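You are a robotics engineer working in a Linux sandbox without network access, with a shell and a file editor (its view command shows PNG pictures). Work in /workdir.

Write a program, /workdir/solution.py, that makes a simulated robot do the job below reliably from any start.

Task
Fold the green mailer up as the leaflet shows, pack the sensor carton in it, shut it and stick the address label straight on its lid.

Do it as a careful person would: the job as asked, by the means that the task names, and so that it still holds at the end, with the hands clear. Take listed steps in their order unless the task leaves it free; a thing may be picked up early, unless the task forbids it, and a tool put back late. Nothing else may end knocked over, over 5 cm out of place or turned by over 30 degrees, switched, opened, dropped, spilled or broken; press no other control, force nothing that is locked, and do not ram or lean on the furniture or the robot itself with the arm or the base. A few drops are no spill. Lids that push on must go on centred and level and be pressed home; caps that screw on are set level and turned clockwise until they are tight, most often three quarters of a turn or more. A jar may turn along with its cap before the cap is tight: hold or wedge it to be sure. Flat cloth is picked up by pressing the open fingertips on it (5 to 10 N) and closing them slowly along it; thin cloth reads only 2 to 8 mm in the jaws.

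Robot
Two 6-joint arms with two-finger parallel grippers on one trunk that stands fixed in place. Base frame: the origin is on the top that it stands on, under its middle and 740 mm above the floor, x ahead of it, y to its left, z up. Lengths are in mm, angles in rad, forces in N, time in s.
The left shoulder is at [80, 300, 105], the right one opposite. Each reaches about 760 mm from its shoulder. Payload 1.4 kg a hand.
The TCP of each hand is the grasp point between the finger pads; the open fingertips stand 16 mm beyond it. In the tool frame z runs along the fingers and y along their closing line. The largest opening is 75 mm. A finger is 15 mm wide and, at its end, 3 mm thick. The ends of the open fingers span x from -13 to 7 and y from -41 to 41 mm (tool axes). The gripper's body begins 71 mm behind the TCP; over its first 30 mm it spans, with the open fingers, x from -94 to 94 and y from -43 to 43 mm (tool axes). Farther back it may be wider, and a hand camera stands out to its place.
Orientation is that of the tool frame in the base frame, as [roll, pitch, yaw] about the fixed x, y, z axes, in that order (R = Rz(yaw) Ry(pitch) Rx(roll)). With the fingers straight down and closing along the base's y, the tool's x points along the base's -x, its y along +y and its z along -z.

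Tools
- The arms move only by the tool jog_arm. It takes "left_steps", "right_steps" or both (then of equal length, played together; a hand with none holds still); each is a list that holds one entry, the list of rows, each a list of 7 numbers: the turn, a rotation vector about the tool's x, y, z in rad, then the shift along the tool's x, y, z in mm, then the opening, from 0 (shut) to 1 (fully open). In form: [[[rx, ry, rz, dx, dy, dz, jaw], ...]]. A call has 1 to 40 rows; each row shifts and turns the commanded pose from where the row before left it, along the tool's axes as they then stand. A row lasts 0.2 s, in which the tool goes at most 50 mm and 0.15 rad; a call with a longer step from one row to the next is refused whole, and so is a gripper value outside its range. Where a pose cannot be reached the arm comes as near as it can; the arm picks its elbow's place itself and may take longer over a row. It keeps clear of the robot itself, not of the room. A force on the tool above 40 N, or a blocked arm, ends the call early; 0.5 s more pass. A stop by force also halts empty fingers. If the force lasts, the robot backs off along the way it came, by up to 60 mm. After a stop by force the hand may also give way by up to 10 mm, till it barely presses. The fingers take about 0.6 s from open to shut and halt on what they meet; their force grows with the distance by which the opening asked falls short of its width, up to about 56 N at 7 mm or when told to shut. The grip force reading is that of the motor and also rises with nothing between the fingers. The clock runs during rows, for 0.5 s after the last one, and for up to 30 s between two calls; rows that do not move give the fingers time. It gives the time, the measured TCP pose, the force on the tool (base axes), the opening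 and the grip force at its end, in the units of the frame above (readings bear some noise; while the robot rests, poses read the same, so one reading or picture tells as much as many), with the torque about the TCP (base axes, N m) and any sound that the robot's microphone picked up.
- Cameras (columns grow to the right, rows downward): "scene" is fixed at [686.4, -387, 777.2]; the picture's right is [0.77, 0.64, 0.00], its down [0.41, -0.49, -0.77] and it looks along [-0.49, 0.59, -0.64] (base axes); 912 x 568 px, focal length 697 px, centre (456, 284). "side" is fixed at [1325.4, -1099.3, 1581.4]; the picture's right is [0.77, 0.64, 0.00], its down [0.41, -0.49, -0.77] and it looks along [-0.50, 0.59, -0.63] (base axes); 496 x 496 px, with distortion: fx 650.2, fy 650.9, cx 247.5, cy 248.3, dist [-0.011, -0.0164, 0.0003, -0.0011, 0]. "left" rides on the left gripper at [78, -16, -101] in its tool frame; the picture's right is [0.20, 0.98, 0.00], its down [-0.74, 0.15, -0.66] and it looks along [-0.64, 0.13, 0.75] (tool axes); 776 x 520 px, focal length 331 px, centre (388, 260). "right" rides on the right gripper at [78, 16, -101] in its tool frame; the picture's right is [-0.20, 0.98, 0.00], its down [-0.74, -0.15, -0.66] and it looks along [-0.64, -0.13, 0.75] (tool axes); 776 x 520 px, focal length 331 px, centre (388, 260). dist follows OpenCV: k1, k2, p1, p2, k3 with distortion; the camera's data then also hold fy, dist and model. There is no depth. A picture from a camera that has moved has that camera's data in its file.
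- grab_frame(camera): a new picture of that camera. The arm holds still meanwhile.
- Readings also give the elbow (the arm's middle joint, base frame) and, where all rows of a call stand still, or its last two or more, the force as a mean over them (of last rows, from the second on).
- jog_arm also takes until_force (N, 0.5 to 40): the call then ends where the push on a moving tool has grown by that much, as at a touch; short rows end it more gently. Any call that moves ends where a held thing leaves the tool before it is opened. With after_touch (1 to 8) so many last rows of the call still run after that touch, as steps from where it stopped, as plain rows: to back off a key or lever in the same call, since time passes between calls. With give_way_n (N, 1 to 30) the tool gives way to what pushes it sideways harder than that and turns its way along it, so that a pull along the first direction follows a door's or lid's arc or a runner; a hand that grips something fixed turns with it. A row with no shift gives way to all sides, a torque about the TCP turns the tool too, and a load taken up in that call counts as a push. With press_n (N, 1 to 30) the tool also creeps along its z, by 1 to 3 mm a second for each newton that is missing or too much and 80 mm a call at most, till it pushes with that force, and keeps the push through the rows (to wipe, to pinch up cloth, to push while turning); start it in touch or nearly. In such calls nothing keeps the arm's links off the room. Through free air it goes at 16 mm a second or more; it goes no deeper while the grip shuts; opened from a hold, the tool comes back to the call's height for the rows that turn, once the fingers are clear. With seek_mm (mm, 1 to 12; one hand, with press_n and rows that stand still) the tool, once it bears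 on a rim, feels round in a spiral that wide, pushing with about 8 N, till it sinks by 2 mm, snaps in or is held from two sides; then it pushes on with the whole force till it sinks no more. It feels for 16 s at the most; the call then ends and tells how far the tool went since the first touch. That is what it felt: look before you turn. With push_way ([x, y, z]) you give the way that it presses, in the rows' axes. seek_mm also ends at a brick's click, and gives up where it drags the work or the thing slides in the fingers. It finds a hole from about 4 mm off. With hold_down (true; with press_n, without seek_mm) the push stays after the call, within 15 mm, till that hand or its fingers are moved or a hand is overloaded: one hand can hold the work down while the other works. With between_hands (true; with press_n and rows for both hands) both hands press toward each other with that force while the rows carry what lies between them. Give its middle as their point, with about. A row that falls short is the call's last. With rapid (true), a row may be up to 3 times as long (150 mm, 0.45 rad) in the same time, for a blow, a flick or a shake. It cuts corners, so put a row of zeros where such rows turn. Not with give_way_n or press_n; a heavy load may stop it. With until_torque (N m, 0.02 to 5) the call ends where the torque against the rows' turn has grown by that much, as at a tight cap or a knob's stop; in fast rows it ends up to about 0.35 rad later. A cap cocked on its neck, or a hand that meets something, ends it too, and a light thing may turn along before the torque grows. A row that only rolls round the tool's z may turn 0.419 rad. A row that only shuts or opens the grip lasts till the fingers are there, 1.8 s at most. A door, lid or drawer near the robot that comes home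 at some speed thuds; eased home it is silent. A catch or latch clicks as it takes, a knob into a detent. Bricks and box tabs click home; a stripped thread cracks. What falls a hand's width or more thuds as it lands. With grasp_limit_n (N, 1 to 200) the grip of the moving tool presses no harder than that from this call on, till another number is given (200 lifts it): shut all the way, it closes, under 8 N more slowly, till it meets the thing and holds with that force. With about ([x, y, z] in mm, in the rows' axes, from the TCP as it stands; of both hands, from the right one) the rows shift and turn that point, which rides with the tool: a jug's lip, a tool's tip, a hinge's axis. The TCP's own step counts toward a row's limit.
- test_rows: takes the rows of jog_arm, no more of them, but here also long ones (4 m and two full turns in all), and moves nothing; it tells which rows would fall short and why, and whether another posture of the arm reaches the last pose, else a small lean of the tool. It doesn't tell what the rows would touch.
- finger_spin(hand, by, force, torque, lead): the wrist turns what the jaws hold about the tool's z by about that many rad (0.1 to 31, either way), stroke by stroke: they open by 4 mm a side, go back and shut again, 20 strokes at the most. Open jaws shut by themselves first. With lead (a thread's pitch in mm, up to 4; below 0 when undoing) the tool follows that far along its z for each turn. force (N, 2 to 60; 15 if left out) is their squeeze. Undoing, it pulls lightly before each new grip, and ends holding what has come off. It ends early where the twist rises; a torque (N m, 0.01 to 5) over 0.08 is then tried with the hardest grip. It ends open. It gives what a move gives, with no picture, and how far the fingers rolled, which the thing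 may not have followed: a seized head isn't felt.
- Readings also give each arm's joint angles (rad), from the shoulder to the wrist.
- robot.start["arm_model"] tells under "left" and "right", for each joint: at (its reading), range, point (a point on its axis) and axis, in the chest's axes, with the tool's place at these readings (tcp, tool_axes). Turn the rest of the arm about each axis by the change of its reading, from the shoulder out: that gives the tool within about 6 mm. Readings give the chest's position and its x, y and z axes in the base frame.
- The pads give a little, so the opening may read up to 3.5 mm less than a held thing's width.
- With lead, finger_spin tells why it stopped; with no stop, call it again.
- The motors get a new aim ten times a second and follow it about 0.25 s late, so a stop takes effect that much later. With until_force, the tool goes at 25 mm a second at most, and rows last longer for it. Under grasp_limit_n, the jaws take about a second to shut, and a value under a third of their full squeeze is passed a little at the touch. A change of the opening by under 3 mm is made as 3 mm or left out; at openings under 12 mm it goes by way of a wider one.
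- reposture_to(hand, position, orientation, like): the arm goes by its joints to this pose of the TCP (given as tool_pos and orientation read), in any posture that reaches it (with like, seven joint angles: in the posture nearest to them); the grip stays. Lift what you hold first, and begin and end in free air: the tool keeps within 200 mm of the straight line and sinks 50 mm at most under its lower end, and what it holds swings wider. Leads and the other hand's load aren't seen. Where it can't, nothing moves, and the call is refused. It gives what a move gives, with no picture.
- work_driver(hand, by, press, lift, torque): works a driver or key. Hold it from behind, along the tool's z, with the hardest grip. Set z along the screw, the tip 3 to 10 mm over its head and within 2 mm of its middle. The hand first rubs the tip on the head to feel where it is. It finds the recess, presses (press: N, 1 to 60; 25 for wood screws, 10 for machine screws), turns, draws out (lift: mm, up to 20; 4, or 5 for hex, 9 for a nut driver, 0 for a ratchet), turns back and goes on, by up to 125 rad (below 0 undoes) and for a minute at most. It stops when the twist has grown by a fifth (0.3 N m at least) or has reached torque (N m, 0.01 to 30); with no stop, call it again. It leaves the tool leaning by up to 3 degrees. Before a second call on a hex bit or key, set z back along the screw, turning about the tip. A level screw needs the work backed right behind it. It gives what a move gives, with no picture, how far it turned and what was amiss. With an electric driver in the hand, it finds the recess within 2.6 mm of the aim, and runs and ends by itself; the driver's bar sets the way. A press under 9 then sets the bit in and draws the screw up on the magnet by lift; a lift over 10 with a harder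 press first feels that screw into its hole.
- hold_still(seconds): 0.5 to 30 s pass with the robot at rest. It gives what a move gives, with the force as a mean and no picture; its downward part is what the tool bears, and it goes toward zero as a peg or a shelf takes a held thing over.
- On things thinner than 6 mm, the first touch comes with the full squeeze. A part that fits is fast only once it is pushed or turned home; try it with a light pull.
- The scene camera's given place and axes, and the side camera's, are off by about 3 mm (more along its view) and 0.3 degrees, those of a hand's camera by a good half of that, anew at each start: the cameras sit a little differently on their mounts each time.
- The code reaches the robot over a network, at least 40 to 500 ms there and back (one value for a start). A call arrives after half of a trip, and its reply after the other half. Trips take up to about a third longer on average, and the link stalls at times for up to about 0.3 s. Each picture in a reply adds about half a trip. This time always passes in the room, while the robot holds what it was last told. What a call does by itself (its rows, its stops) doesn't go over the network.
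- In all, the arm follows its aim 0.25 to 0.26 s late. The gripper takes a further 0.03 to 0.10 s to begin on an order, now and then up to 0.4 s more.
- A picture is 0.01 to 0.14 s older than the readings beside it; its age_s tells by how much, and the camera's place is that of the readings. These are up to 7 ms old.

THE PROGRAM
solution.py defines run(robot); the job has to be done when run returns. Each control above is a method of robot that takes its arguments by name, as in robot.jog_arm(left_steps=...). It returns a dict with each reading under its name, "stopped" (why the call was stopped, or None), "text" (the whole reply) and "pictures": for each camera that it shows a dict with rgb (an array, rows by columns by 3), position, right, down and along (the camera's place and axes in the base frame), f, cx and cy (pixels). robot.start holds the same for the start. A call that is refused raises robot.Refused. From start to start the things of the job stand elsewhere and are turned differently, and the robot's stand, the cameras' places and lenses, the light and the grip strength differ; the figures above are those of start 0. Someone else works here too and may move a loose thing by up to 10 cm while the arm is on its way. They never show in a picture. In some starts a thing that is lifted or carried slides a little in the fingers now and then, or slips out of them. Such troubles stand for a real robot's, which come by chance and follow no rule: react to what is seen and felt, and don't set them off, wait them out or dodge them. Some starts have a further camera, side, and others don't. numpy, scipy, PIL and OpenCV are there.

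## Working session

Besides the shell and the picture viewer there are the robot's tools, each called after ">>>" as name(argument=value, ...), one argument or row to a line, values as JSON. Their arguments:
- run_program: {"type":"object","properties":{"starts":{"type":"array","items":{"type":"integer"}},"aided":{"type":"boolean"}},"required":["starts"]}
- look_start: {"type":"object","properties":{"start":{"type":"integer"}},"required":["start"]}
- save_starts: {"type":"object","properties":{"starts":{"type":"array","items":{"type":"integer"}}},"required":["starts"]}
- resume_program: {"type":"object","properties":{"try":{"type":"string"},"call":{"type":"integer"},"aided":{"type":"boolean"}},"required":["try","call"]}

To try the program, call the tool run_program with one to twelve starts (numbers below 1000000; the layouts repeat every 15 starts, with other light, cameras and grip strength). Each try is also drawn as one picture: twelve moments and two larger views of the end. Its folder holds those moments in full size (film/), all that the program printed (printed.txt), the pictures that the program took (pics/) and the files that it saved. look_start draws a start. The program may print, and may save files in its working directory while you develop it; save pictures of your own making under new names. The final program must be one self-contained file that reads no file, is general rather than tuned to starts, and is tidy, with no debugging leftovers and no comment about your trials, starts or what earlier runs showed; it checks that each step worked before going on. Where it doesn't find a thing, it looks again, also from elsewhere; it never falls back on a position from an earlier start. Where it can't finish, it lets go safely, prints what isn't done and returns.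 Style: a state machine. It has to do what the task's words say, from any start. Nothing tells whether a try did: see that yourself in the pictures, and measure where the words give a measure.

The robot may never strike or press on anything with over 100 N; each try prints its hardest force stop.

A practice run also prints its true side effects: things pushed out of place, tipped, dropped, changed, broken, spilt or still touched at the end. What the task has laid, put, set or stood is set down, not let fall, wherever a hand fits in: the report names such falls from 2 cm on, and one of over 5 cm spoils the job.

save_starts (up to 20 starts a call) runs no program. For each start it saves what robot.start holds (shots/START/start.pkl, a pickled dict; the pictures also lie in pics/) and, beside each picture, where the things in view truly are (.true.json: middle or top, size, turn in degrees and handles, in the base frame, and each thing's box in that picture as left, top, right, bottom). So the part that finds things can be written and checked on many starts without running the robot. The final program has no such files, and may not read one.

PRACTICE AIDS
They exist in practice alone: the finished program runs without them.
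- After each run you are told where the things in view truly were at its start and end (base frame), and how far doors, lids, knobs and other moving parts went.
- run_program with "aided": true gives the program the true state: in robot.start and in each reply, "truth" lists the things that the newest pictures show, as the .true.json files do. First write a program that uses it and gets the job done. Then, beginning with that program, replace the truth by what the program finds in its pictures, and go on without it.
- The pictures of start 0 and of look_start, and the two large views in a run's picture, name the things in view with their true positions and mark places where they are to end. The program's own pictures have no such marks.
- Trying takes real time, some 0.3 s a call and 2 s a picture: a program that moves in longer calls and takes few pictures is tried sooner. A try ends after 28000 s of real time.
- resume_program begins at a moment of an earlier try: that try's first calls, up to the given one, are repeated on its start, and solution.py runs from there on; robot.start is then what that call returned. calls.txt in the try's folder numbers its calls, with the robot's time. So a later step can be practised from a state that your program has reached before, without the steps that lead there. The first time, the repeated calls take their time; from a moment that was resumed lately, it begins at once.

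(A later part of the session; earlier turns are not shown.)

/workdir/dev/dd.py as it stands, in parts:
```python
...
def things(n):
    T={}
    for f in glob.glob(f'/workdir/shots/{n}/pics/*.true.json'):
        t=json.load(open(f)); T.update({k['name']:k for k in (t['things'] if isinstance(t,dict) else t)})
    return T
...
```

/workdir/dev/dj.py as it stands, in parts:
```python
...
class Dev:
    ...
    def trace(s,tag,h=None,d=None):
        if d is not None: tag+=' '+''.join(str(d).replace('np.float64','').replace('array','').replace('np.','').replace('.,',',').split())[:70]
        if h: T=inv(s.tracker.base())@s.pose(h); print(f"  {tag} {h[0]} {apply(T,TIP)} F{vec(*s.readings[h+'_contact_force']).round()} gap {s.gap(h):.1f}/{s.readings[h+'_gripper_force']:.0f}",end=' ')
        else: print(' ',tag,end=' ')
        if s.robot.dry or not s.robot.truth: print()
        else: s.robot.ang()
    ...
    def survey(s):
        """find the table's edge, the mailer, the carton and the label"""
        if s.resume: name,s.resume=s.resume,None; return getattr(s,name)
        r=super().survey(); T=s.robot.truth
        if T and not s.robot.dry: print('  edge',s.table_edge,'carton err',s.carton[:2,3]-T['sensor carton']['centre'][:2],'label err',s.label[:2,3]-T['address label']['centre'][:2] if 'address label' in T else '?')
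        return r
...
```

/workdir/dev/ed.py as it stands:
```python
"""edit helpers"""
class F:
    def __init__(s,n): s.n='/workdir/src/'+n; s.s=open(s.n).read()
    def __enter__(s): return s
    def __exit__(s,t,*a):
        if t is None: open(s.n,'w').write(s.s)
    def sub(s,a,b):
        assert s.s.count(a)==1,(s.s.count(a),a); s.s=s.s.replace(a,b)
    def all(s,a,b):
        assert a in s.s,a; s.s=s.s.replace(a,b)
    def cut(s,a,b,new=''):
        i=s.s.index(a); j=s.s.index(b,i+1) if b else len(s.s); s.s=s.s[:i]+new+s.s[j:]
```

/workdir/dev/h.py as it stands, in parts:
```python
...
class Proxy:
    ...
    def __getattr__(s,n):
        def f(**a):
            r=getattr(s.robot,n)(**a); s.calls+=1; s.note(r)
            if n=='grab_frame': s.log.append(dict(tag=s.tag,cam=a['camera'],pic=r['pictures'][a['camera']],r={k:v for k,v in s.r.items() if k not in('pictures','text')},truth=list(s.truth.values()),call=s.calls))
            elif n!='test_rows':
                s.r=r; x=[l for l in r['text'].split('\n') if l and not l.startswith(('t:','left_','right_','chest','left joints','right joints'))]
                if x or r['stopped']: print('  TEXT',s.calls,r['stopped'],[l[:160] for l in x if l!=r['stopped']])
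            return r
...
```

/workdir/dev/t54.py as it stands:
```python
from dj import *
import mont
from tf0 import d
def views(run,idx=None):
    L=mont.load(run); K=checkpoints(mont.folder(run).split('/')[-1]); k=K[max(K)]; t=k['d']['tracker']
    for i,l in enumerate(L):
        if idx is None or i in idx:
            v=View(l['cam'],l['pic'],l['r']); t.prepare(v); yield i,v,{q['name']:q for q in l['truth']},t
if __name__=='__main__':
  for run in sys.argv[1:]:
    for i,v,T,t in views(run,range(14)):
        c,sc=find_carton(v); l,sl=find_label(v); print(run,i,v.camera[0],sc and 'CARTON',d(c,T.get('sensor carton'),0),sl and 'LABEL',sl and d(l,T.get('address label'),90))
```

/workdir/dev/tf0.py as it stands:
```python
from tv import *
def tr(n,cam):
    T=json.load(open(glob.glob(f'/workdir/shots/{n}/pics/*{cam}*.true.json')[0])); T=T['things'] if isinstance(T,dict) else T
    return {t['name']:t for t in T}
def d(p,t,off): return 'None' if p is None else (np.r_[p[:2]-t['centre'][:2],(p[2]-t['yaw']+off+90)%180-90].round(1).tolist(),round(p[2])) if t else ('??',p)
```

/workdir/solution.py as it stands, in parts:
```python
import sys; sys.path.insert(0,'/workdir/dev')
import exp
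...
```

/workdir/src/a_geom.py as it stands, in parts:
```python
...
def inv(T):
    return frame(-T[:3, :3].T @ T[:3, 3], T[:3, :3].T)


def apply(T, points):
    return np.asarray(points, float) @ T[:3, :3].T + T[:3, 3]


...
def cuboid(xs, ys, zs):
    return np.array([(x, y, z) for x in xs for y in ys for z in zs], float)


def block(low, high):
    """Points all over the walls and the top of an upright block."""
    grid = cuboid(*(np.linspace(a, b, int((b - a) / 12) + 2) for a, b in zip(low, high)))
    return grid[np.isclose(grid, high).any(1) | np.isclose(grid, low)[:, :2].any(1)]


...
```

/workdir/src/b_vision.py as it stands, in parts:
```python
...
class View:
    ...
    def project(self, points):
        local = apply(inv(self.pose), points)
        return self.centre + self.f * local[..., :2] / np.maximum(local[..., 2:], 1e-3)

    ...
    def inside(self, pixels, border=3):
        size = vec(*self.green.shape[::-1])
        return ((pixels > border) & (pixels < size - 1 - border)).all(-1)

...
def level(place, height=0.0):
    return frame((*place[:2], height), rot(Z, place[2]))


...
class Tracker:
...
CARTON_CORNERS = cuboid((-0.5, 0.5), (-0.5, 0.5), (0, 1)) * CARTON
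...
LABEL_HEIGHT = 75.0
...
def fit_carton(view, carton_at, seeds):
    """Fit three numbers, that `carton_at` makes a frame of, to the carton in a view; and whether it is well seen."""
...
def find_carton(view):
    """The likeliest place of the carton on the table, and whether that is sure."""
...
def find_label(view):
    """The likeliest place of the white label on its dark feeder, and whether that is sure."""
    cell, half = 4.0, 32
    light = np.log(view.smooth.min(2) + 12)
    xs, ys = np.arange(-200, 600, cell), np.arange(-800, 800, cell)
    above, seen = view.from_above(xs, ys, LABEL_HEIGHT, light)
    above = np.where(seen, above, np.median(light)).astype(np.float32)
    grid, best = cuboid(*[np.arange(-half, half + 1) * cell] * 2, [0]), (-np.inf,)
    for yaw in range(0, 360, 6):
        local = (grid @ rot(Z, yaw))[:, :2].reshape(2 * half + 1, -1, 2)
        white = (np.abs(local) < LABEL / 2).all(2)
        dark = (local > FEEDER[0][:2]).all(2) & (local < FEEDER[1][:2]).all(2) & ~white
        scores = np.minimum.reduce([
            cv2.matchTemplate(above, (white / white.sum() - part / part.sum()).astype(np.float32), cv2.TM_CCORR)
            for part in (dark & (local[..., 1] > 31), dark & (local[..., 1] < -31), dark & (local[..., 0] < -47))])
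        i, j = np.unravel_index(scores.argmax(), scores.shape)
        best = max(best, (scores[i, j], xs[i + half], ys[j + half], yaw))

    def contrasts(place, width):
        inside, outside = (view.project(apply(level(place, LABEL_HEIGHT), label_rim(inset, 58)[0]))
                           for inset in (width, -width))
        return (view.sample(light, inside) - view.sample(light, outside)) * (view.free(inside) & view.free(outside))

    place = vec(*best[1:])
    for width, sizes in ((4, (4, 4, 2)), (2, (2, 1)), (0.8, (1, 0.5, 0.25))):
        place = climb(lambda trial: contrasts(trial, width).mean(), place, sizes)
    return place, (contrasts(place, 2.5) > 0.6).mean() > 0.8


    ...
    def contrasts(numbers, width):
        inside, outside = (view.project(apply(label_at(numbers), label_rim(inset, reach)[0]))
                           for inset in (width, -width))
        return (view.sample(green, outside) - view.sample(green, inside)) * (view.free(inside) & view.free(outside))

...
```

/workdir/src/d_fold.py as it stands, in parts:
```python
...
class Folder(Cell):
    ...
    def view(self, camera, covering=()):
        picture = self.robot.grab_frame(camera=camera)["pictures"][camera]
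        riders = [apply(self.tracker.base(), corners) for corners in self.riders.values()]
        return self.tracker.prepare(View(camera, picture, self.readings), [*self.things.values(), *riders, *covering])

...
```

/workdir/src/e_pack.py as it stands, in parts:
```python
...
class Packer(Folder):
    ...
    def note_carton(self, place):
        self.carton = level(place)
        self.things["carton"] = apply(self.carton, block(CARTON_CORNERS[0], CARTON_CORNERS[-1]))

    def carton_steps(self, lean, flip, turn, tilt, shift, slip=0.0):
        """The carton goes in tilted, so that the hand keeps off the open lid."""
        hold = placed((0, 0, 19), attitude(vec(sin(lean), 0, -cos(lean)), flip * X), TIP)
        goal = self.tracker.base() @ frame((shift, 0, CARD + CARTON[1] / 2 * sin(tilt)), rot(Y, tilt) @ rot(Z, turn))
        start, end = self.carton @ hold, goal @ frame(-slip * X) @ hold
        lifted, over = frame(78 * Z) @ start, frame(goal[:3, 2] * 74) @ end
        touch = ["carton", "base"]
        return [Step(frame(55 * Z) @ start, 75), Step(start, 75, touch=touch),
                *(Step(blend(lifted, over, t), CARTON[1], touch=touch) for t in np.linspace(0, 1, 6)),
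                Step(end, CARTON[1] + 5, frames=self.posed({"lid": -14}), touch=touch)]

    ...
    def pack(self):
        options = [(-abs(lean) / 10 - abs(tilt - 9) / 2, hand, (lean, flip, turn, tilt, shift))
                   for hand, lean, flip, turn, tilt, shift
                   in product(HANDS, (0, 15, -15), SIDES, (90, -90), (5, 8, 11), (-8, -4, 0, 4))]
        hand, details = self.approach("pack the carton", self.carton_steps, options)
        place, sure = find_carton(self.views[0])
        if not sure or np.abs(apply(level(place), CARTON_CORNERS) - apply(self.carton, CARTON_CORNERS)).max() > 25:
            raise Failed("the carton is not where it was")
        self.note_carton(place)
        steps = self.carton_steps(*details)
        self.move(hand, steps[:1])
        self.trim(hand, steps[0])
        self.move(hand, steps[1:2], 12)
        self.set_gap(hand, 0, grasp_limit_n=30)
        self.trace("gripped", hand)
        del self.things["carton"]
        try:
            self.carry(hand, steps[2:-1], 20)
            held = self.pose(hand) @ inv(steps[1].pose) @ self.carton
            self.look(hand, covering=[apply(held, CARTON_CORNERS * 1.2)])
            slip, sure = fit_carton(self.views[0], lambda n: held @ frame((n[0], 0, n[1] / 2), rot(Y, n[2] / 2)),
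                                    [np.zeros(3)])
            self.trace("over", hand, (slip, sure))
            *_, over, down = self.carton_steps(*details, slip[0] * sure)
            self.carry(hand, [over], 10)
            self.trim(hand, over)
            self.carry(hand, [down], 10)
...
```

View /workdir/v/m.png

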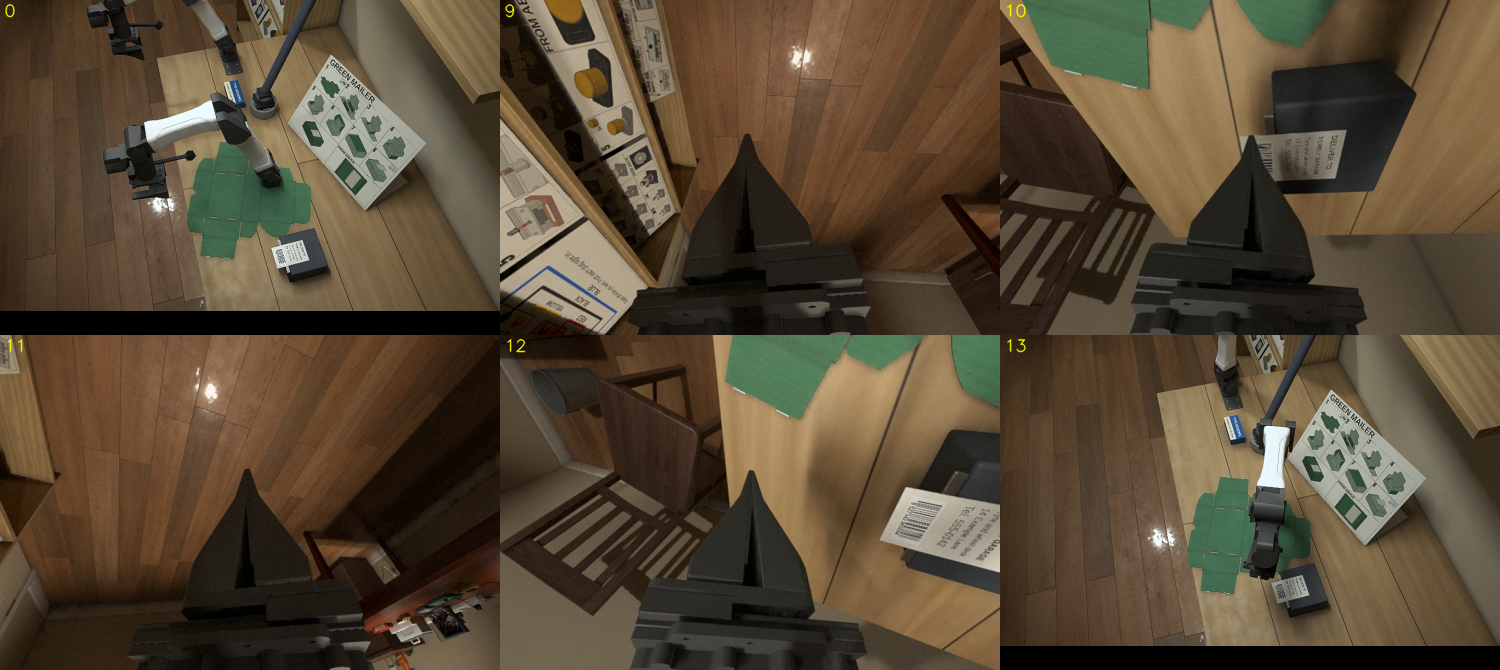

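```bash
cd /workdir/dev; cat > /tmp/e.py <<'E'
import sys; sys.path.insert(0,'/workdir/dev')
from ed import F
with F('b_vision.py') as f:
    f.sub("""    return place, (contrasts(place, 2.5) > 0.6).mean() > 0.8
""","""    whole = view.inside(view.project(apply(level(place, LABEL_HEIGHT), cuboid((-70, 55), (-45, 45), [0])))).all()
    return place, whole and (contrasts(place, 2.5) > 0.6).mean() > 0.8
""")
with F('e_pack.py') as f:
    f.sub("""        self.carton = level(place)
        self.things["carton"] = apply(self.carton, block(""","""        self.carton = place
        self.things["carton"] = apply(level(place), block(""")
    f.sub("start, end = self.carton @ hold,","start, end = level(self.carton) @ hold,")
    f.sub("""        place, sure = find_carton(self.views[0])
        if not sure or np.abs(apply(level(place), CARTON_CORNERS) - apply(self.carton, CARTON_CORNERS)).max() > 25:
""","""        place, sure = fit_carton(self.views[0], level, [self.carton])
        if not sure or np.abs(place - self.carton).max() > 20:
""")
    f.sub("inv(steps[1].pose) @ self.carton","inv(steps[1].pose) @ level(place)")
E
python3 /tmp/e.py; sed -i 's/s.carton\[:2,3\]/s.carton[:2]/' dj.py; cat dds.sh; ./dds.sh 1; tail -3 /tmp/dd_1.txt
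```

```text
#!/bin/bash
# compact dry runs
for n in "$@"; do echo $n; done | xargs -P2 -I{} sh -c 'python3 dd.py {} > /tmp/dd_{}.txt 2>&1'
for n in "$@"; do python3 - $n <<'P'
import sys,re
o=[]
for l in open(f'/tmp/dd_{sys.argv[1]}.txt'):
    m=re.match(r'\s+room (\S+) (\w+) \w+ (\w+)',l)
    if m: o.append(f'{m[2][:4]}{m[3][:1].upper()}{m[1]}')
    elif l.startswith(('Trying','Not','Done','robot','Trace','  DRY')) or 'Error' in l: o.append('<'+l.strip()[-60:]+'>')
print(sys.argv[1],*o[:48])
P
done
1 slidB7 liftF8 dragM11 foldF1 takeM11 raisB18 foldB3 takeM11 foldE5 foldE4 takeM9 foldE5 foldE3 tipM17 takeM11 rollA8 tipM15 takeM5 rollA8 packC1 <ng again to pack the carton: the carton is not where it was.> packC1 <ng again to pack the carton: the carton is not where it was.> packC1 <ng again to pack the carton: the carton is not where it was.> packC1 <ng again to pack the carton: the carton is not where it was.> <ne: could not pack the carton, nor do what comes after that.> <robot s 552.2 cpu 46>
== pack_carton call 197 t 0 cpu 45 carton [-141.9 -334.7   16. ] yaw 78 tilt 0 z [0.0, 32.0]
Not done: could not pack the carton, nor do what comes after that.
robot s 552.2 cpu 46
```

```bash
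cd /workdir/dev; cat dd.py
```

```text
"""dry run of the whole job: python3 dd.py starts..."""
from dj import *
import dry
EDGE={2:344,11:354}
class Dry(J):
    def view(s,*a): return None
    def look(s,*a,**k): s.views=[None,None]
    def survey(s):
        if s.resume: return super().survey()
        p=s.robot; s.table_edge=s.edge; s.tracker.reset('base',p.base(),1); T=s.T
        s.cplace=vec(*T['sensor carton']['centre'][:2],T['sensor carton']['yaw']); s.lplace=vec(*T['address label']['centre'][:2],T['address label']['yaw']-90)
        for pl in (s.cplace,s.lplace): s.view_from_above(pl*(1,1,0)); print('  view',s.pose(LEFT)[:3,3],s.pose(RIGHT)[:3,3])
        s.note_carton(s.cplace); s.note_label(s.lplace); s.floor=0; s.calibrate(LEFT,4); s.calibrate(RIGHT,3); return s.lift_front
    def seek(s,what,f): return (s.tracker['base'] if 'carton' in s.riders else s.cplace) if 'carton' in what else s.lplace,None
    def pack(s):
        e_pack.find_carton=lambda v:(s.cplace,True); e_pack.fit_carton=lambda *a:(np.zeros(3),True); super().pack()
    def carry(s,hand,steps,pace): s.move(hand,[Step(t.pose) for t in steps],pace)
    def label_amiss(s,lean): return np.zeros(3)
    def set_gap(s,hand,gap,**o):
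        r=super().set_gap(hand,gap,**o); s.readings=dict(s.readings,text='click click'); return r
    def aims(s,hand,steps): return super().aims(hand,[Step(t.pose,t.gap) for t in steps])
    def choose(s,what,steps_of,options):
        h,d=super().choose(what,steps_of,options); r=s.rate(h,steps_of(*d),-99); print(f'   room {r:.0f} {what}')
        if r<4:
            import prim; prim.explain(s,steps_of,[(0,h,d)])
        return h,d
def things(n):
    T={}
    for f in glob.glob(f'/workdir/shots/{n}/pics/*.true.json'):
        t=json.load(open(f)); T.update({k['name']:k for k in (t['things'] if isinstance(t,dict) else t)})
    return T
if __name__=='__main__':
    for n in map(int,sys.argv[1:]):
        Dry.edge=EDGE.get(n,398); Dry.T={'address label':dict(centre=[110,565,75],yaw=90),'sensor carton':dict(centre=[120,-90,16],yaw=90),**things(n)}; f=dry.fake(f's{n}'); t0=time.time(); print('START',n); main(f,cls=Dry); print('robot s',f.rows*.2,'cpu',round(time.time()-t0))
```

```bash
cd /workdir/dev; sed -i 's/e_pack.find_carton=lambda v:(s.cplace,True); e_pack.fit_carton=lambda \*a:(np.zeros(3),True)/e_pack.fit_carton=lambda v,at,seeds:(seeds[0],True)/' dd.py; ./dds.sh 1; cat exp.py
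```

```text
1 slidB7 liftF8 dragM11 foldF1 takeM11 raisB18 foldB3 takeM11 foldE5 foldE4 takeM9 foldE5 foldE3 tipM17 takeM11 rollA8 tipM15 takeM5 rollA8 packC1 creaW1 foldT6 presL17 takeL10 pinL10 presL14 <Done.> <robot s 630.6 cpu 42>
from dj import *
def run(robot): main(robot)
```

>>> run_program(
  starts=[0,1],
  aided=true,
)

```text
start 0: the program ran to its end; ended at 295 s after 152 calls; force stops 0; side effects: none; picture: runs/056_start0/film.png
truly, at the start (base frame, mm): green mailer middle [261.0, 243.0, 2.0], turned 127.0 degrees; sensor carton middle [125.0, -120.0, 16.0], turned 89.0 degrees; green mailer inside top [258.0, 241.0, 3.0], turned 127.0 degrees; address label middle [138.0, 550.0, 75.0], turned 89.0 degrees; green mailer front wall middle [330.0, 294.0, 2.0], turned to 0.0 degrees (shut 90.0, open 0.0); green mailer left front ear middle [395.0, 206.0, 2.0], turned to -0.0 degrees (shut 90.0, open 0.0); green mailer right front ear middle [263.0, 382.0, 2.0], turned to -0.0 degrees (shut 90.0, open 0.0); green mailer left outer wall middle [332.0, 149.0, 2.0], turned to -0.0 degrees (shut 90.0, open 0.0); green mailer left wall top middle [351.0, 123.0, 2.0], turned to 0.0 degrees (shut 90.0, open 0.0); green mailer left inner wall middle [370.0, 98.0, 2.0], turned to 0.0 degrees (shut 90.0, open 0.0); green mailer right outer wall middle [191.0, 338.0, 2.0], turned to -0.0 degrees (shut 90.0, open 0.0); green mailer back wall middle [193.0, 192.0, 2.0], turned to -0.0 degrees (shut 90.0, open 0.0); green mailer left back ear middle [260.0, 105.0, 2.0], turned to 0.0 degrees (shut 90.0, open 0.0); green mailer right wall top middle [172.0, 363.0, 2.0], turned to 0.0 degrees (shut 90.0, open 0.0); green mailer right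 inner wall middle [153.0, 389.0, 2.0], turned to 0.0 degrees (shut 90.0, open 0.0); green mailer right back ear middle [128.0, 281.0, 2.0], turned to 0.0 degrees (shut 90.0, open 0.0)
truly, at the end (base frame, mm): green mailer middle [261.0, 243.0, 2.0], turned 127.0 degrees; sensor carton middle [125.0, -120.0, 16.0], turned 89.0 degrees; green mailer inside top [258.0, 241.0, 3.0], turned 127.0 degrees; address label middle [138.0, 550.0, 75.0], turned 89.0 degrees; label feeder middle [102.0, 551.0, 38.0], turned 89.0 degrees; green mailer right inner wall middle [153.0, 389.0, 2.0], turned to 0.0 degrees (shut 90.0, open 0.0); green mailer right wall top middle [172.0, 363.0, 2.0], turned to 0.0 degrees (shut 90.0, open 0.0); green mailer right front ear middle [263.0, 382.0, 2.0], turned to -0.0 degrees (shut 90.0, open 0.0); green mailer right outer wall middle [191.0, 338.0, 2.0], turned to -0.0 degrees (shut 90.0, open 0.0); green mailer right back ear middle [128.0, 281.0, 2.0], turned to 0.0 degrees (shut 90.0, open 0.0); green mailer front wall middle [330.0, 294.0, 2.0], turned to 0.0 degrees (shut 90.0, open 0.0); green mailer right lid wing middle [66.0, 220.0, 2.0], turned to 0.0 degrees (shut 90.0, open 0.0); green mailer back wall middle [193.0, 192.0, 2.0], turned to -0.0 degrees (shut 90.0, open 0.0); green mailer lid middle [126.0, 142.0, 2.0], turned to -0.0 degrees (shut 90.0, open 0.0); green mailer left front ear middle [395.0, 206.0, 2.0], turned to -0.0 degrees (shut 90.0, open 0.0); green mailer left outer wall middle [332.0, 149.0, 2.0], turned to -0.0 degrees (shut 90.0, open 0.0)
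truly, parts that move: green mailer front wall turns from 90 (shut) to 0 (open) degrees: 0 at the start, 0 to 0 on the way, 0 at the end; green mailer left front ear turns from 90 (shut) to 0 (open) degrees: -0 at the start, -0 to -0 on the way, -0 at the end; green mailer right front ear turns from 90 (shut) to 0 (open) degrees: -0 at the start, -0 to -0 on the way, -0 at the end; green mailer left outer wall turns from 90 (shut) to 0 (open) degrees: -0 at the start, -0 to -0 on the way, -0 at the end; green mailer left wall top turns from 90 (shut) to 0 (open) degrees: 0 at the start, 0 to 0 on the way, 0 at the end; green mailer left inner wall turns from 90 (shut) to 0 (open) degrees: 0 at the start, 0 to 0 on the way, 0 at the end; green mailer right outer wall turns from 90 (shut) to 0 (open) degrees: -0 at the start, -0 to -0 on the way, -0 at the end; green mailer back wall turns from 90 (shut) to 0 (open) degrees: -0 at the start, -0 to -0 on the way, -0 at the end
Trying again to find the table's edge, the mailer, the carton and the label: did not find the carton.
 Trying again to find the table's edge, the mailer, the carton and the label: did not find the carton.
 Trying again to find the table's edge, the mailer, the carton and the label: did not find the carton.
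 Not done: could not find the table's edge, the mailer, the carton and the label, nor do what comes after that.

start 1: the program ran to its end; ended at 908 s after 385 calls; force stops 1, the hardest at 40 N; side effects: none; picture: runs/056_start1/film.png
truly, at the start (base frame, mm): green mailer middle [199.0, 242.0, 2.0], turned 103.0 degrees; sensor carton middle [136.0, -116.0, 16.0], turned 91.0 degrees; green mailer inside top [195.0, 241.0, 3.0], turned 103.0 degrees; address label middle [124.0, 554.0, 75.0], turned 91.0 degrees; green mailer front wall middle [282.0, 262.0, 2.0], turned to 0.0 degrees (shut 90.0, open 0.0); green mailer right front ear middle [256.0, 368.0, 2.0], turned to -0.0 degrees (shut 90.0, open 0.0); green mailer left front ear middle [307.0, 154.0, 2.0], turned to -0.0 degrees (shut 90.0, open 0.0); green mailer right outer wall middle [172.0, 356.0, 2.0], turned to -0.0 degrees (shut 90.0, open 0.0); green mailer left outer wall middle [226.0, 127.0, 2.0], turned to -0.0 degrees (shut 90.0, open 0.0); green mailer right wall top middle [164.0, 388.0, 2.0], turned to 0.0 degrees (shut 90.0, open 0.0); green mailer left wall top middle [234.0, 96.0, 2.0], turned to 0.0 degrees (shut 90.0, open 0.0); green mailer right inner wall middle [157.0, 418.0, 2.0], turned to 0.0 degrees (shut 90.0, open 0.0); green mailer left inner wall middle [241.0, 65.0, 2.0], turned to 0.0 degrees (shut 90.0, open 0.0); green mailer back wall middle [116.0, 222.0, 2.0], turned to -0.0 degrees (shut 90.0, open 0.0); green mailer right back ear middle [92.0, 329.0, 2.0], turned to 0.0 degrees (shut 90.0, open 0.0); green mailer left back ear middle [143.0, 115.0, 2.0], turned to 0.0 degrees (shut 90.0, open 0.0)
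truly, at the end (base frame, mm): green mailer middle [331.0, 48.0, 2.0], turned -91.0 degrees; sensor carton middle [136.0, -116.0, 16.0], turned 91.0 degrees; green mailer inside top [335.0, 48.0, 3.0], turned -91.0 degrees; address label middle [124.0, 554.0, 75.0], turned 91.0 degrees; label feeder middle [88.0, 554.0, 38.0], turned 91.0 degrees; green mailer left inner wall middle [333.0, 230.0, 2.0], turned to -0.0 degrees (shut 90.0, open 0.0); green mailer left wall top middle [333.0, 198.0, 2.0], turned to -0.1 degrees (shut 90.0, open 0.0); green mailer left front ear middle [271.0, 159.0, 29.0], turned to -1.4 degrees (shut 90.0, open 0.0); green mailer left outer wall middle [332.0, 166.0, 2.0], turned to 0.5 degrees (shut 90.0, open 0.0)
truly, parts that move: green mailer front wall turns from 90 (shut) to 0 (open) degrees: 0 at the start, 0 to 138.8 on the way, 82.2 at the end; green mailer right front ear turns from 90 (shut) to 0 (open) degrees: -0 at the start, -5.7 to -0 on the way, -1.5 at the end; green mailer left front ear turns from 90 (shut) to 0 (open) degrees: -0 at the start, -5.7 to 0.1 on the way, -1.4 at the end; green mailer right outer wall turns from 90 (shut) to 0 (open) degrees: -0 at the start, -0 to 2.4 on the way, 0.8 at the end; green mailer left outer wall turns from 90 (shut) to 0 (open) degrees: -0 at the start, -0 to 2.5 on the way, 0.5 at the end; green mailer right wall top turns from 90 (shut) to 0 (open) degrees: 0 at the start, -1.2 to 0.1 on the way, -0.8 at the end; green mailer left wall top turns from 90 (shut) to 0 (open) degrees: 0 at the start, -0.1 to 0 on the way, -0.1 at the end; green mailer right inner wall turns from 90 (shut) to 0 (open) degrees: 0 at the start, -1.3 to 0 on the way, -0.9 at the end
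Not done: could not fold the back wall, nor do what comes after that.
```

```bash
cd /workdir; cut -c1-210 runs/056_start1/trace.txt | head -130
```

```text
== survey call 0 t 0 cpu 1
  found the carton right pics 1 2 [ 133.2 -113.7   92. ] true ([136.0, -116.0, 16.0], 91.0)
  found the label scene pics 2 2 [116.2 552.    0.2] true ([124.0, 554.0, 75.0], 91.0)
   look 2 l 295/315 2s err [-3.5 -2.1  0.2]
   look 4 l 389/404 2s err [-2.3 -1.6  0.3]
   look 6 l 371/391 3s err [-2.1 -1.3  0.2]
   look 8 l 344/364 2s err [-2.2 -1.3  0.2]
   look 10 r 383/401 2s err [-2.5 -0.6  0.2]
   look 12 r 318/337 2s err [-3.1 -1.1  0.2]
   look 14 r 334/348 2s err [-3.  -0.5  0.2]
  edge 392.0 carton err [-2.5  1.1] label err [-4.5  0.5]
== lift_front call 28 t 92 cpu 26
   look 16 r 305/339 2s err [-2.7 -0.5  0.2]
  slide the blank (90,50,180) r [-35.6 -19.2  42.3] F[-1. -1. -0.] gap 0.0/45  | [199. 242.  13.] 0 c31
  slid r [107.5 -38.3   3.3] F[-4. -1.  7.] gap 0.0/44  | [295. 251.  15.] 0 c32
   look 18 r 412/431 3s err [-3.5 -0.5 -0.8]
== lift_front call 35 t 114 cpu 31
   look 20 l 314/327 2s err [-3.7 -0.5 -0.7]
  lift the front wall (-25,45,-1) l [ 83.1 -24.2  38. ] F[-0.  0.  0.] gap 75.0/0  | [297. 250.  15.] 0 c39
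  pressed l [ 89.  -28.2  -8.5] F[-1.  1. 17.] gap 75.0/0  | [297. 250.  15.] 0 c42
  pinched l [ 84.4 -27.9  -7.6] F[-1.  2. 15.] gap 62.9/15  | [298. 250.  15.] 0 c43
  TEXT 44 stopped in row 10 (left hand): the force on the tool passed its limit at 40 N (the readings are from after the stop); the commanded pose is now the measured one ['stops so far: 1, the hardest at 40 N'
  swung l [ 83.6 -26.9   8.8] F[ 0. -1.  0.] gap 57.0/0 FR=8 | [296. 250.  15.] 0 c44
  TEXT 45 None ['stops so far: 1, the hardest at 40 N']
  TEXT 46 None ['stops so far: 1, the hardest at 40 N']
  TEXT 47 None ['stops so far: 1, the hardest at 40 N']
   look 22 l 248/260 2s err [-3.3 -0.9  0.1]
== lift_front call 49 t 154 cpu 36
  TEXT 50 None ['stops so far: 1, the hardest at 40 N']
  TEXT 51 None ['stops so far: 1, the hardest at 40 N']
   look 24 l 390/405 2s err [-3.1 -0.9  0.1]
  slide the blank (0,90,180) l [-35.6  -0.9  48.5] F[2. 0. 1.] gap 0.3/0 FR=8 | [289. 248.  14.] 0 c53
  TEXT 54 None ['stops so far: 1, the hardest at 40 N']
  slid l [  3.9 -11.    1.2] F[-3.  1.  5.] gap 0.3/1 FR=8 | [320. 248.  14.] 0 c54
  TEXT 55 None ['stops so far: 1, the hardest at 40 N']
   look 26 l 418/433 3s err [-3.9 -1.3  0. ]
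== lift_front call 57 t 173 cpu 41
  TEXT 58 None ['stops so far: 1, the hardest at 40 N']
   look 28 l 325/338 2s err [-3.8 -1.2  0. ]
  lift the front wall (-25,45,-1) l [ 82.1 -23.9  49.6] F[-2.  2. -0.] gap 74.4/0 FR=8 | [321. 248.  14.] 0 c60
  TEXT 61 None ['stops so far: 1, the hardest at 40 N']
  TEXT 62 None ['stops so far: 1, the hardest at 40 N']
  TEXT 63 None ['stops so far: 1, the hardest at 40 N']
  pressed l [ 85.3 -26.2  -3. ] F[ 2.  1. 17.] gap 74.7/1 FR=8 | [321. 248.  14.] 0 c63
  TEXT 64 None ['stops so far: 1, the hardest at 40 N']
  pinched l [ 81.6 -26.7  -2.7] F[-0. -0. 16.] gap 66.7/6 FR=8 | [321. 248.  14.] 0 c64
  TEXT 65 None ['stops so far: 1, the hardest at 40 N']
  swung l [ 64.5 -26.   18. ] F[ 6.  1. 17.] gap 50.5/13 FR=52 | [313. 245.  14.] 0 c65
  TEXT 66 None ['stops so far: 1, the hardest at 40 N']
  TEXT 67 None ['stops so far: 1, the hardest at 40 N']
  TEXT 68 None ['stops so far: 1, the hardest at 40 N']
   look 30 l 259/270 3s err [-3.8 -1.7  0.1]
== lift_front call 70 t 205 cpu 46
  TEXT 71 None ['stops so far: 1, the hardest at 40 N']
   look 32 l 339/352 2s err [-3.6 -1.5  0.1]
  lift the front wall (-25,45,-1) l [ 76.2 -25.   70.5] F[-2. -1. -1.] gap 74.4/0 FR=26 | [309. 244.  14.] 0 c73
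  TEXT 74 None ['stops so far: 1, the hardest at 40 N']
  TEXT 75 None ['stops so far: 1, the hardest at 40 N']
  TEXT 76 None ['stops so far: 1, the hardest at 40 N']
  pressed l [ 78.3 -25.8   0.6] F[-2.  1. 16.] gap 74.7/0 FR=26 | [309. 244.  14.] 0 c76
  TEXT 77 None ['stops so far: 1, the hardest at 40 N']
  pinched l [ 75.9 -25.9   0.6] F[ 0. -1. 15.] gap 67.3/8 FR=27 | [309. 244.  14.] 0 c77
  TEXT 78 None ['stops so far: 1, the hardest at 40 N']
  swung l [ 58.5 -26.6  15.7] F[ 4.  1. 15.] gap 49.3/8 FR=71 | [298. 241.  14.] 0 c78
  TEXT 79 None ['stops so far: 1, the hardest at 40 N']
  TEXT 80 None ['stops so far: 1, the hardest at 40 N']
  TEXT 81 None ['stops so far: 1, the hardest at 40 N']
   look 34 l 252/261 2s err [-4.1 -0.9 -0.5]
== lift_front call 83 t 235 cpu 51
== turn_round call 83 t 235 cpu 51
  TEXT 84 None ['stops so far: 1, the hardest at 40 N']
  TEXT 85 None ['stops so far: 1, the hardest at 40 N']
   look 36 l 388/396 2s err [-3.9 -0.8 -0.5]
  drag the mailer (((86.5,-55),20,1),(72.72855737064228),14) l [ 98.8 -58.8  58. ] F[-3. -0. -0.] gap 36.0/0 FR=39 | [295. 239.  14.] 0 c87
  TEXT 88 None ['stops so far: 1, the hardest at 40 N']
  TEXT 89 None ['stops so far: 1, the hardest at 40 N']
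  TEXT 90 None ['stops so far: 1, the hardest at 40 N']
  around l [ 89.  -54.5  19.2] F[ 0. -0.  0.] gap 36.0/0 FR=39 | [295. 239.  14.] 0 c90
  TEXT 91 None ['stops so far: 1, the hardest at 40 N']
  wedged l [ 86.4 -55.4  20.2] F[0. 1. 4.] gap 15.8/6 FR=42 | [295. 239.  13.] 0 c91
  TEXT 92 None ['stops so far: 1, the hardest at 40 N']
  gripped l [ 66.8 -57.2  33.1] F[ 1.  0. -0.] gap 2.5/53 FR=71 | [294. 236.  14.] 0 c92
  TEXT 93 None ['stops so far: 1, the hardest at 40 N']
  TEXT 94 None ['stops so far: 1, the hardest at 40 N']
  dragged 14 of 14 l [-76.9 -95.2  36.3] F[0. 4. 3.] gap 2.5/53 FR=86 | [ 304.   80. -179.] 0 c94
  TEXT 95 None ['stops so far: 1, the hardest at 40 N']
   look 38 l 438/455 2s err [-4.5 -2.5  0.3]
== turn_round call 97 t 275 cpu 58
== stand_front call 97 t 275 cpu 58
  TEXT 98 None ['stops so far: 1, the hardest at 40 N']
  TEXT 99 None ['stops so far: 1, the hardest at 40 N']
   look 40 r 491/528 2s err [-4.5 -2.3  0.3]
  fold the front wall (((86.5,30),40,-1),(48.922475057727816)) r [101.9  28.4  54.6] F[1. 0. 1.] gap 18.9/0 FR=49 | [ 315.   79. -180.] 0 c101
  TEXT 102 None ['stops so far: 1, the hardest at 40 N']
  TEXT 103 None ['stops so far: 1, the hardest at 40 N']
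  TEXT 104 None ['stops so far: 1, the hardest at 40 N']
  around r [76.9 29.2 24.7] F[-0. -0. -0.] gap 18.9/0 FR=49 | [ 315.   79. -180.] 0 c104
  TEXT 105 None ['stops so far: 1, the hardest at 40 N']
  gripped r [75.9 29.  24.5] F[1. 0. 0.] gap 2.5/59 FR=48 | [ 315.   79. -180.] 0 c105
  TEXT 106 None ['stops so far: 1, the hardest at 40 N']
  over r [29.6 30.  20.5] F[-1.  1.  3.] gap 2.5/59 FR=138 fe+=-2 fe-=-2 | [ 315.   78. -179.] 0 c106
  TEXT 107 None ['stops so far: 1, the hardest at 40 N']
  TEXT 108 None ['stops so far: 1, the hardest at 40 N']
  TEXT 109 None ['stops so far: 1, the hardest at 40 N']
   look 42 r 571/598 2s err [-4.4 -1.7 -0.3]
== stand_front call 111 t 321 cpu 64
== stand_back call 111 t 321 cpu 64
  TEXT 112 None ['stops so far: 1, the hardest at 40 N']
  TEXT 113 None ['stops so far: 1, the hardest at 40 N']
   look 44 l 451/468 2s err [-2.1 -1.8  0.6]
  take the mailer (((97.5,-46),-44,1),) l [ 62.8 -46.7  74.8] F[ 1. -0.  0.] gap 18.9/0 FR=79 | [ 311.   75. -180.] 0 c115
  TEXT 116 None ['stops so far: 1, the hardest at 40 N']
  TEXT 117 None ['stops so far: 1, the hardest at 40 N']
  TEXT 118 None ['stops so far: 1, the hardest at 40 N']
  around l [ 63.6 -46.4  41.4] F[-1.  0. -1.] gap 18.9/0 FR=79 | [ 311.   75. -180.] 0 c118
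  TEXT 119 None ['stops so far: 1, the hardest at 40 N']
  gripped l [ 62.6 -45.8  40.4] F[-1. -0.  1.] gap 2.5/59 FR=81 | [ 311.   74. -180.] 0 c119
  TEXT 120 None ['stops so far: 1, the hardest at 40 N']
  TEXT 121 None ['stops so far: 1, the hardest at 40 N']
  TEXT 122 None ['stops so far: 1, the hardest at 40 N']
  holds l [ 57.9 -47.7  38. ] F[-1.  1. 18.] gap 2.5/59 FR=89 | [ 332.   52. -180.] 0 c122
   look 46  263/265 1s err [-3.3 -1.6  0.1]
== stand_back call 123 t 354 cpu 68
  TEXT 125 None ['stops so far: 1, the hardest at 40 N']
   look 47 r 362/367 2s err [-3.9 -1.1  0.1]
  raise the back wall (((-180,103),0,1),25,15) r [-182.6  138.5   11.6] F[-1.  0.  1.] gap 29.1/0 FR=89 | [ 332.   52. -180.] 0 c128
  TEXT 129 None ['stops so far: 1, the hardest at 40 N']
  TEXT 130 None ['stops so far: 1, the hardest at 40 N']
  TEXT 131 None ['stops so far: 1, the hardest at 40 N']
  around r [-180.4  104.8   -3.2] F[0. 0. 1.] gap 29.1/0 FR=89 | [ 332.   52. -180.] 0 c131
```

```bash
cd /workdir/dev; head -20 ../runs/056_start0/trace.txt | cut -c1-200; python3 mont.py 056_0 3 500 "[0,1,2,3]"
```

```text
== survey call 0 t 0 cpu 1
  found the carton right pics 1 2 [ 121.7 -121.2   88. ] true ([125.0, -120.0, 16.0], 89.0)
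Trying again to find the table's edge, the mailer, the carton and the label: did not find the label.
   look 13 l 516/532 2s err [ 3.4 -2.9 -0.2]
   look 15 r 408/422 2s err [ 4.7 -3.3 -0.2]
== survey call 38 t 85 cpu 22
Trying again to find the table's edge, the mailer, the carton and the label: did not find the carton.
   look 29 l 499/520 2s err [ 4.4 -1.6 -0.4]
   look 31 r 360/388 3s err [ 4.4 -1.3 -0.5]
== survey call 75 t 149 cpu 37
Trying again to find the table's edge, the mailer, the carton and the label: did not find the carton.
   look 46 l 497/518 2s err [ 4.5 -1.4 -0.4]
   look 48 r 362/390 3s err [ 4.4 -1.3 -0.5]
== survey call 114 t 220 cpu 55
Trying again to find the table's edge, the mailer, the carton and the label: did not find the carton.
   look 62 l 497/517 2s err [ 4.5 -1.5 -0.5]
   look 64 r 362/391 3s err [ 4.4 -1.3 -0.5]
== survey call 151 t 287 cpu 72
Not done: could not find the table's edge, the mailer, the carton and the label, nor do what comes after that.
```

View /workdir/v/m.png

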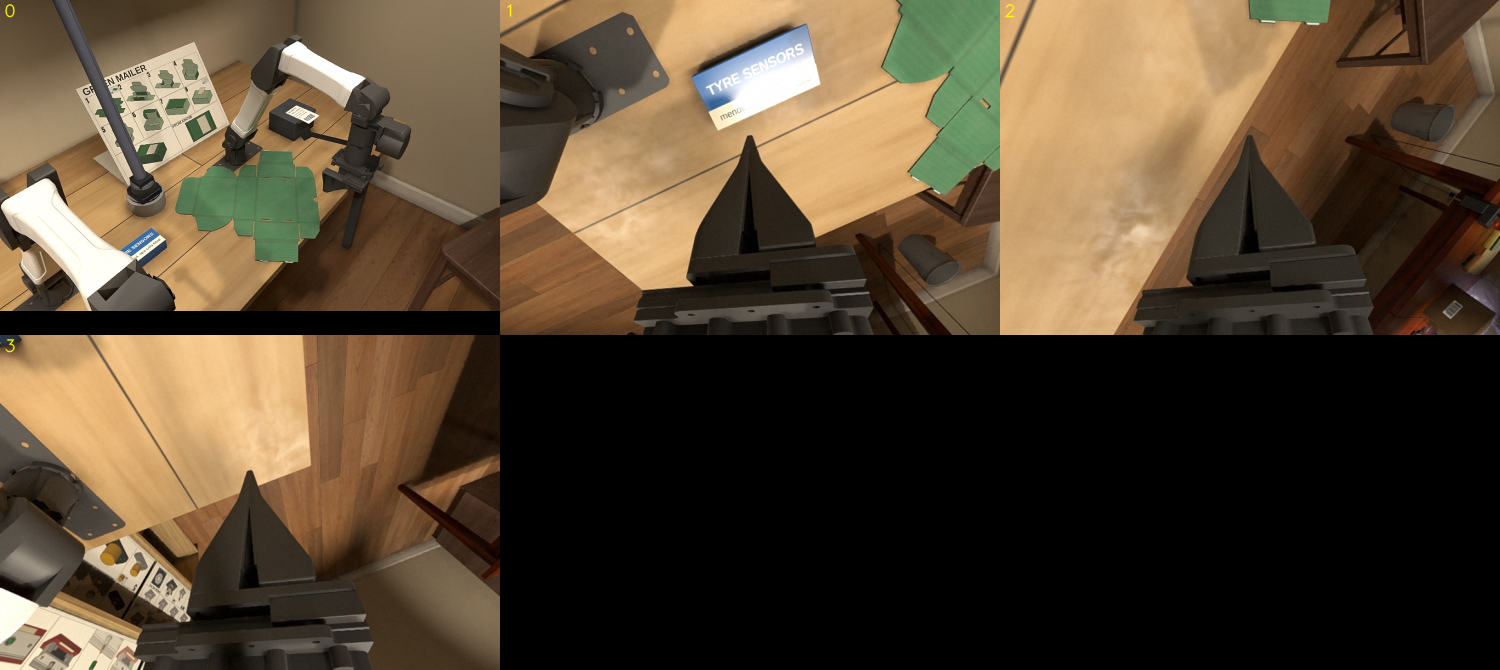

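```bash
cd /workdir; sed -i "s/'left joints','right joints'))/'left joints','right joints','stops so far'))/" dev/h.py; cat > dev/tr.sh <<'E'
#!/bin/bash
# tr.sh 056_1 [from call] [lines]
f=/workdir/runs/${1/_/_start}/trace.txt
awk -v c=${2:-0} '/^== /{if($4>=c)on=1} on' $f | grep -v "None \['stops so far" | sed -e 's/np.float64//g' -e 's/\([0-9]\)\.[0-9]\{4,\}/\1/g' -e 's/  */ /g' -e 's/\[ /[/g' -e 's/\([0-9]\)\.\([] ]\)/\1\2/g' -e 's/ cpu [0-9]*//' | cut -c1-190 | head -${3:-60}
E
chmod +x dev/tr.sh; dev/tr.sh 056_1 123 60
```

```text
== stand_back call 123 t 354
 look 47 r 362/367 2s err [-3.9 -1.1 0.1]
 raise the back wall (((-180,103),0,1),25,15) r [-182.6 138.5 11.6] F[-1 0 1] gap 29.1/0 FR=89 | [332 52 -180] 0 c128
 around r [-180.4 104.8 -3.2] F[0 0 1] gap 29.1/0 FR=89 | [332 52 -180] 0 c131
 wedged r [-179.6 103.3 1.8] F[-0 -0 1] gap 2.5/23 FR=90 BA=-6 w+=23 LI=3 | [332 52 -180] 1 c132
 gripped r [-179.9 102.3 7.6] F[1 0 -1] gap 2.2/59 FR=89 BA=-2 w+=24 | [332 52 -180] 0 c133
 up r [-89.4 105.2 142.7] F[6 1 3] gap 2.2/59 FR=112 fe-=-2 o+=2 o-=2 BA=13 w+=18 LI=47 | [326 51 -180] 23 c134
 look 49 r 378/383 2s err [-4.6 -1.4 -0.5] LI-7
== stand_back call 139 t 390
 look 51 r 352/360 2s err [-4.9 -0.9 -0.5]
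 raise the back wall (((-180,103),0,1),15,15) r [-176.4 136.7 34.3] F[1 -1 1] gap 21.1/0 FR=89 BA=-2 w+=9 LI=20 | [332 51 -180] 0 c144
 around r [-177.2 103.2 21.9] F[0 -0 -0] gap 21.1/0 FR=89 BA=-2 w+=9 LI=20 | [332 51 -180] 0 c147
 gripped r [-175.5 101.9 22.9] F[2 -2 0] gap 2.5/35 FR=89 BA=-4 w+=14 LI=22 | [332 51 -180] 0 c148
 up r [-90 105.5 139.1] F[6 3 2] gap 2.2/59 FR=111 fe-=-2 o+=2 o-=2 BA=12 w+=17 LI=51 | [325 49 178] 22 c149
 look 53 r 386/389 2s err [-4.1 -0.1 -0.4] LI-7
== stand_back call 154 t 422
 look 55 r 361/367 2s err [-4.2 0.4 -0.4]
 raise the back wall (((-180,103),0,1),25,15) r [-171.4 136.6 40.1] F[-2 -1 0] gap 23.9/0 FR=89 BA=-2 w+=9 LI=23 | [330 49 179] 0 c159
 around r [-174.2 104.3 26.1] F[0 -0 0] gap 23.9/0 FR=89 BA=-2 w+=9 LI=23 | [330 49 179] 0 c162
 wedged r [-173.9 102.4 28.1] F[-1 1 1] gap 2.2/30 FR=89 BA=-6 w+=24 LI=25 | [331 49 179] 1 c163
 gripped r [-173.5 101.4 31.3] F[1 -2 0] gap 2.2/59 FR=89 BA=-4 w+=24 LI=24 | [331 49 179] 0 c164
 up r [-91.5 104.6 141.9] F[4 1 1] gap 2.2/59 FR=112 fe-=-2 o+=2 o-=2 BA=11 w+=18 LI=51 | [325 49 178] 23 c165
 look 57 r 384/391 2s err [-4.6 0.2 -0.6] LI-7
== stand_back call 170 t 458
 look 59 r 359/369 3s err [-4.6 0.8 -0.6]
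 raise the back wall (((-180,103),0,1),25,15) r [-169.8 135.5 40.1] F[-2 -1 -1] gap 24.2/0 FR=89 BA=-2 w+=10 LI=23 | [330 48 179] 0 c175
 around r [-174.5 104.6 23 ] F[-1 -0 1] gap 24.2/0 FR=89 BA=-2 w+=10 LI=23 | [330 48 179] 0 c178
 gripped r [-173.1 100.4 31.3] F[2 0 1] gap 2.2/59 FR=89 BA=-2 w+=24 LI=22 | [330 49 179] 0 c179
 up r [-91.2 104.3 141.3] F[5 3 3] gap 2.2/59 FR=112 fe-=-2 o+=2 o-=2 BA=11 w+=17 LI=51 | [324 48 178] 23 c180
 look 61 r 376/384 3s err [-4.1 0.6 0 ] LI-7
== stand_back call 185 t 489
 look 63 r 358/365 2s err [-5.2 0.2 0.1]
 raise the back wall (((-180,103),0,1),25,15) r [-169.7 135 41.4] F[1 0 -1] gap 23.9/0 FR=89 BA=-2 w+=10 LI=23 | [330 48 178] 0 c190
 around r [-174.6 103.7 24.3] F[-0 -1 0] gap 23.9/0 FR=89 BA=-2 w+=10 LI=23 | [330 48 179] 0 c193
 gripped r [-173 99.7 31.3] F[-1 0 -1] gap 2.2/59 FR=89 BA=-3 w+=24 LI=23 | [330 48 179] 0 c194
 up r [-91.1 103.1 142.4] F[6 3 2] gap 2.2/58 FR=112 fe-=-2 o+=2 o-=2 BA=11 w+=18 LI=51 | [324 47 178] 23 c195
 look 65 r 381/388 2s err [-4.6 0.3 -0.1] LI-8
== stand_back call 200 t 521
 look 67 r 357/367 2s err [-4.6 0.8 -0.1]
 raise the back wall (((-180,103),0,1),25,15) r [-170.4 136.1 41.8] F[0 0 1] gap 23.9/0 FR=89 BA=-2 w+=11 LI=23 | [329 47 178] 0 c205
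 around r [-173.8 105.4 24.6] F[-2 -1 1] gap 23.9/0 FR=89 BA=-2 w+=11 LI=23 | [330 47 178] 0 c208
 gripped r [-172.2 100.7 30.6] F[0 2 2] gap 2.2/59 FR=89 BA=-3 w+=24 LI=23 | [330 47 179] 0 c209
 up r [-90.6 103.9 141.5] F[6 1 2] gap 2.2/59 FR=112 fe-=-2 o+=2 o-=2 BA=11 w+=18 LI=51 | [324 47 178] 23 c210
 look 69 r 385/390 2s err [-4.6 0.3 -0.1] LI-8
== stand_back call 215 t 552
 look 71 r 358/367 1s err [-4.7 0.7 -0 ]
 raise the back wall (((-180,103),0,1),25,15) r [-171.1 136.5 42.6] F[-2 0 -0] gap 24.2/0 FR=89 BA=-2 w+=11 LI=23 | [329 47 178] 0 c220
 around r [-174.3 104.8 22.8] F[-0 0 1] gap 24.2/0 FR=89 BA=-2 w+=11 LI=23 | [329 47 178] 0 c223
 gripped r [-172.3 99.7 30.4] F[1 -0 1] gap 2.2/59 FR=89 BA=-3 w+=24 LI=23 | [330 47 179] 0 c224
 up r [-92.3 103.1 140.4] F[5 2 2] gap 2.2/59 FR=112 fe-=-2 o+=2 o-=2 BA=12 w+=18 LI=51 | [324 46 178] 23 c225
 look 73 r 380/386 1s err [-4.9 0.9 -0.1] LI-8
== stand_back call 230 t 582
 look 75 r 361/369 1s err [-4.8 1.3 -0 ]
 raise the back wall (((-180,103),0,1),25,15) r [-170.8 136.4 40.7] F[-2 0 -0] gap 23.9/0 FR=89 BA=-2 w+=11 LI=23 | [329 46 178] 0 c235
 around r [-171.6 103.9 27.1] F[0 -0 1] gap 23.9/0 FR=89 BA=-2 w+=11 LI=23 | [329 46 178] 0 c238
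 gripped r [-171.5 99.7 30.8] F[1 0 -0] gap 2.2/59 FR=89 BA=-3 w+=24 LI=23 | [329 46 179] 0 c239
 up r [-90 103.4 143.9] F[5 3 3] gap 2.2/60 FR=113 fe-=-2 o+=2 o-=2 BA=11 w+=18 LI=50 | [323 46 178] 24 c240
 look 77 r 384/389 2s err [-5.1 0.5 -0.2] LI-8
== stand_back call 245 t 612
 look 79 r 359/366 2s err [-5.1 0.9 -0.1]
```

```bash
cd /workdir/dev; python3 mont.py 056_0 4 380 "[4,5,6,7,8,9,10,11,12]"; python3 t54.py 056_0
```

```text
056_0 0 s False ([-0.2, -3.6, -3.0], 86) False False
056_0 1 r CARTON ([3.3, -2.5, -0.5], 88) False False
056_0 2 r False ([75.0, 120.0, -89.0], 0) False False
056_0 3 r False ([75.0, 120.0, -89.0], 0) False False
056_0 4 r False ([75.0, 120.0, -89.0], 0) False False
056_0 5 r False ([75.0, 120.0, -89.0], 0) False False
056_0 6 r CARTON ([3.9, -2.5, 0.0], 89) False False
056_0 7 l False ([75.0, 120.0, -89.0], 0) False False
056_0 8 r False ([3.3, -3.9, 0.0], 89) False False
056_0 9 l False ([75.0, 120.0, -89.0], 0) False False
056_0 10 l False ([75.0, 120.0, -89.0], 0) False False
056_0 11 l False ([75.0, 120.0, -89.0], 0) False False
056_0 12 l False ([75.0, 120.0, -89.0], 0) False False
056_0 13 l False ([75.0, 120.0, -89.0], 0) False False
```

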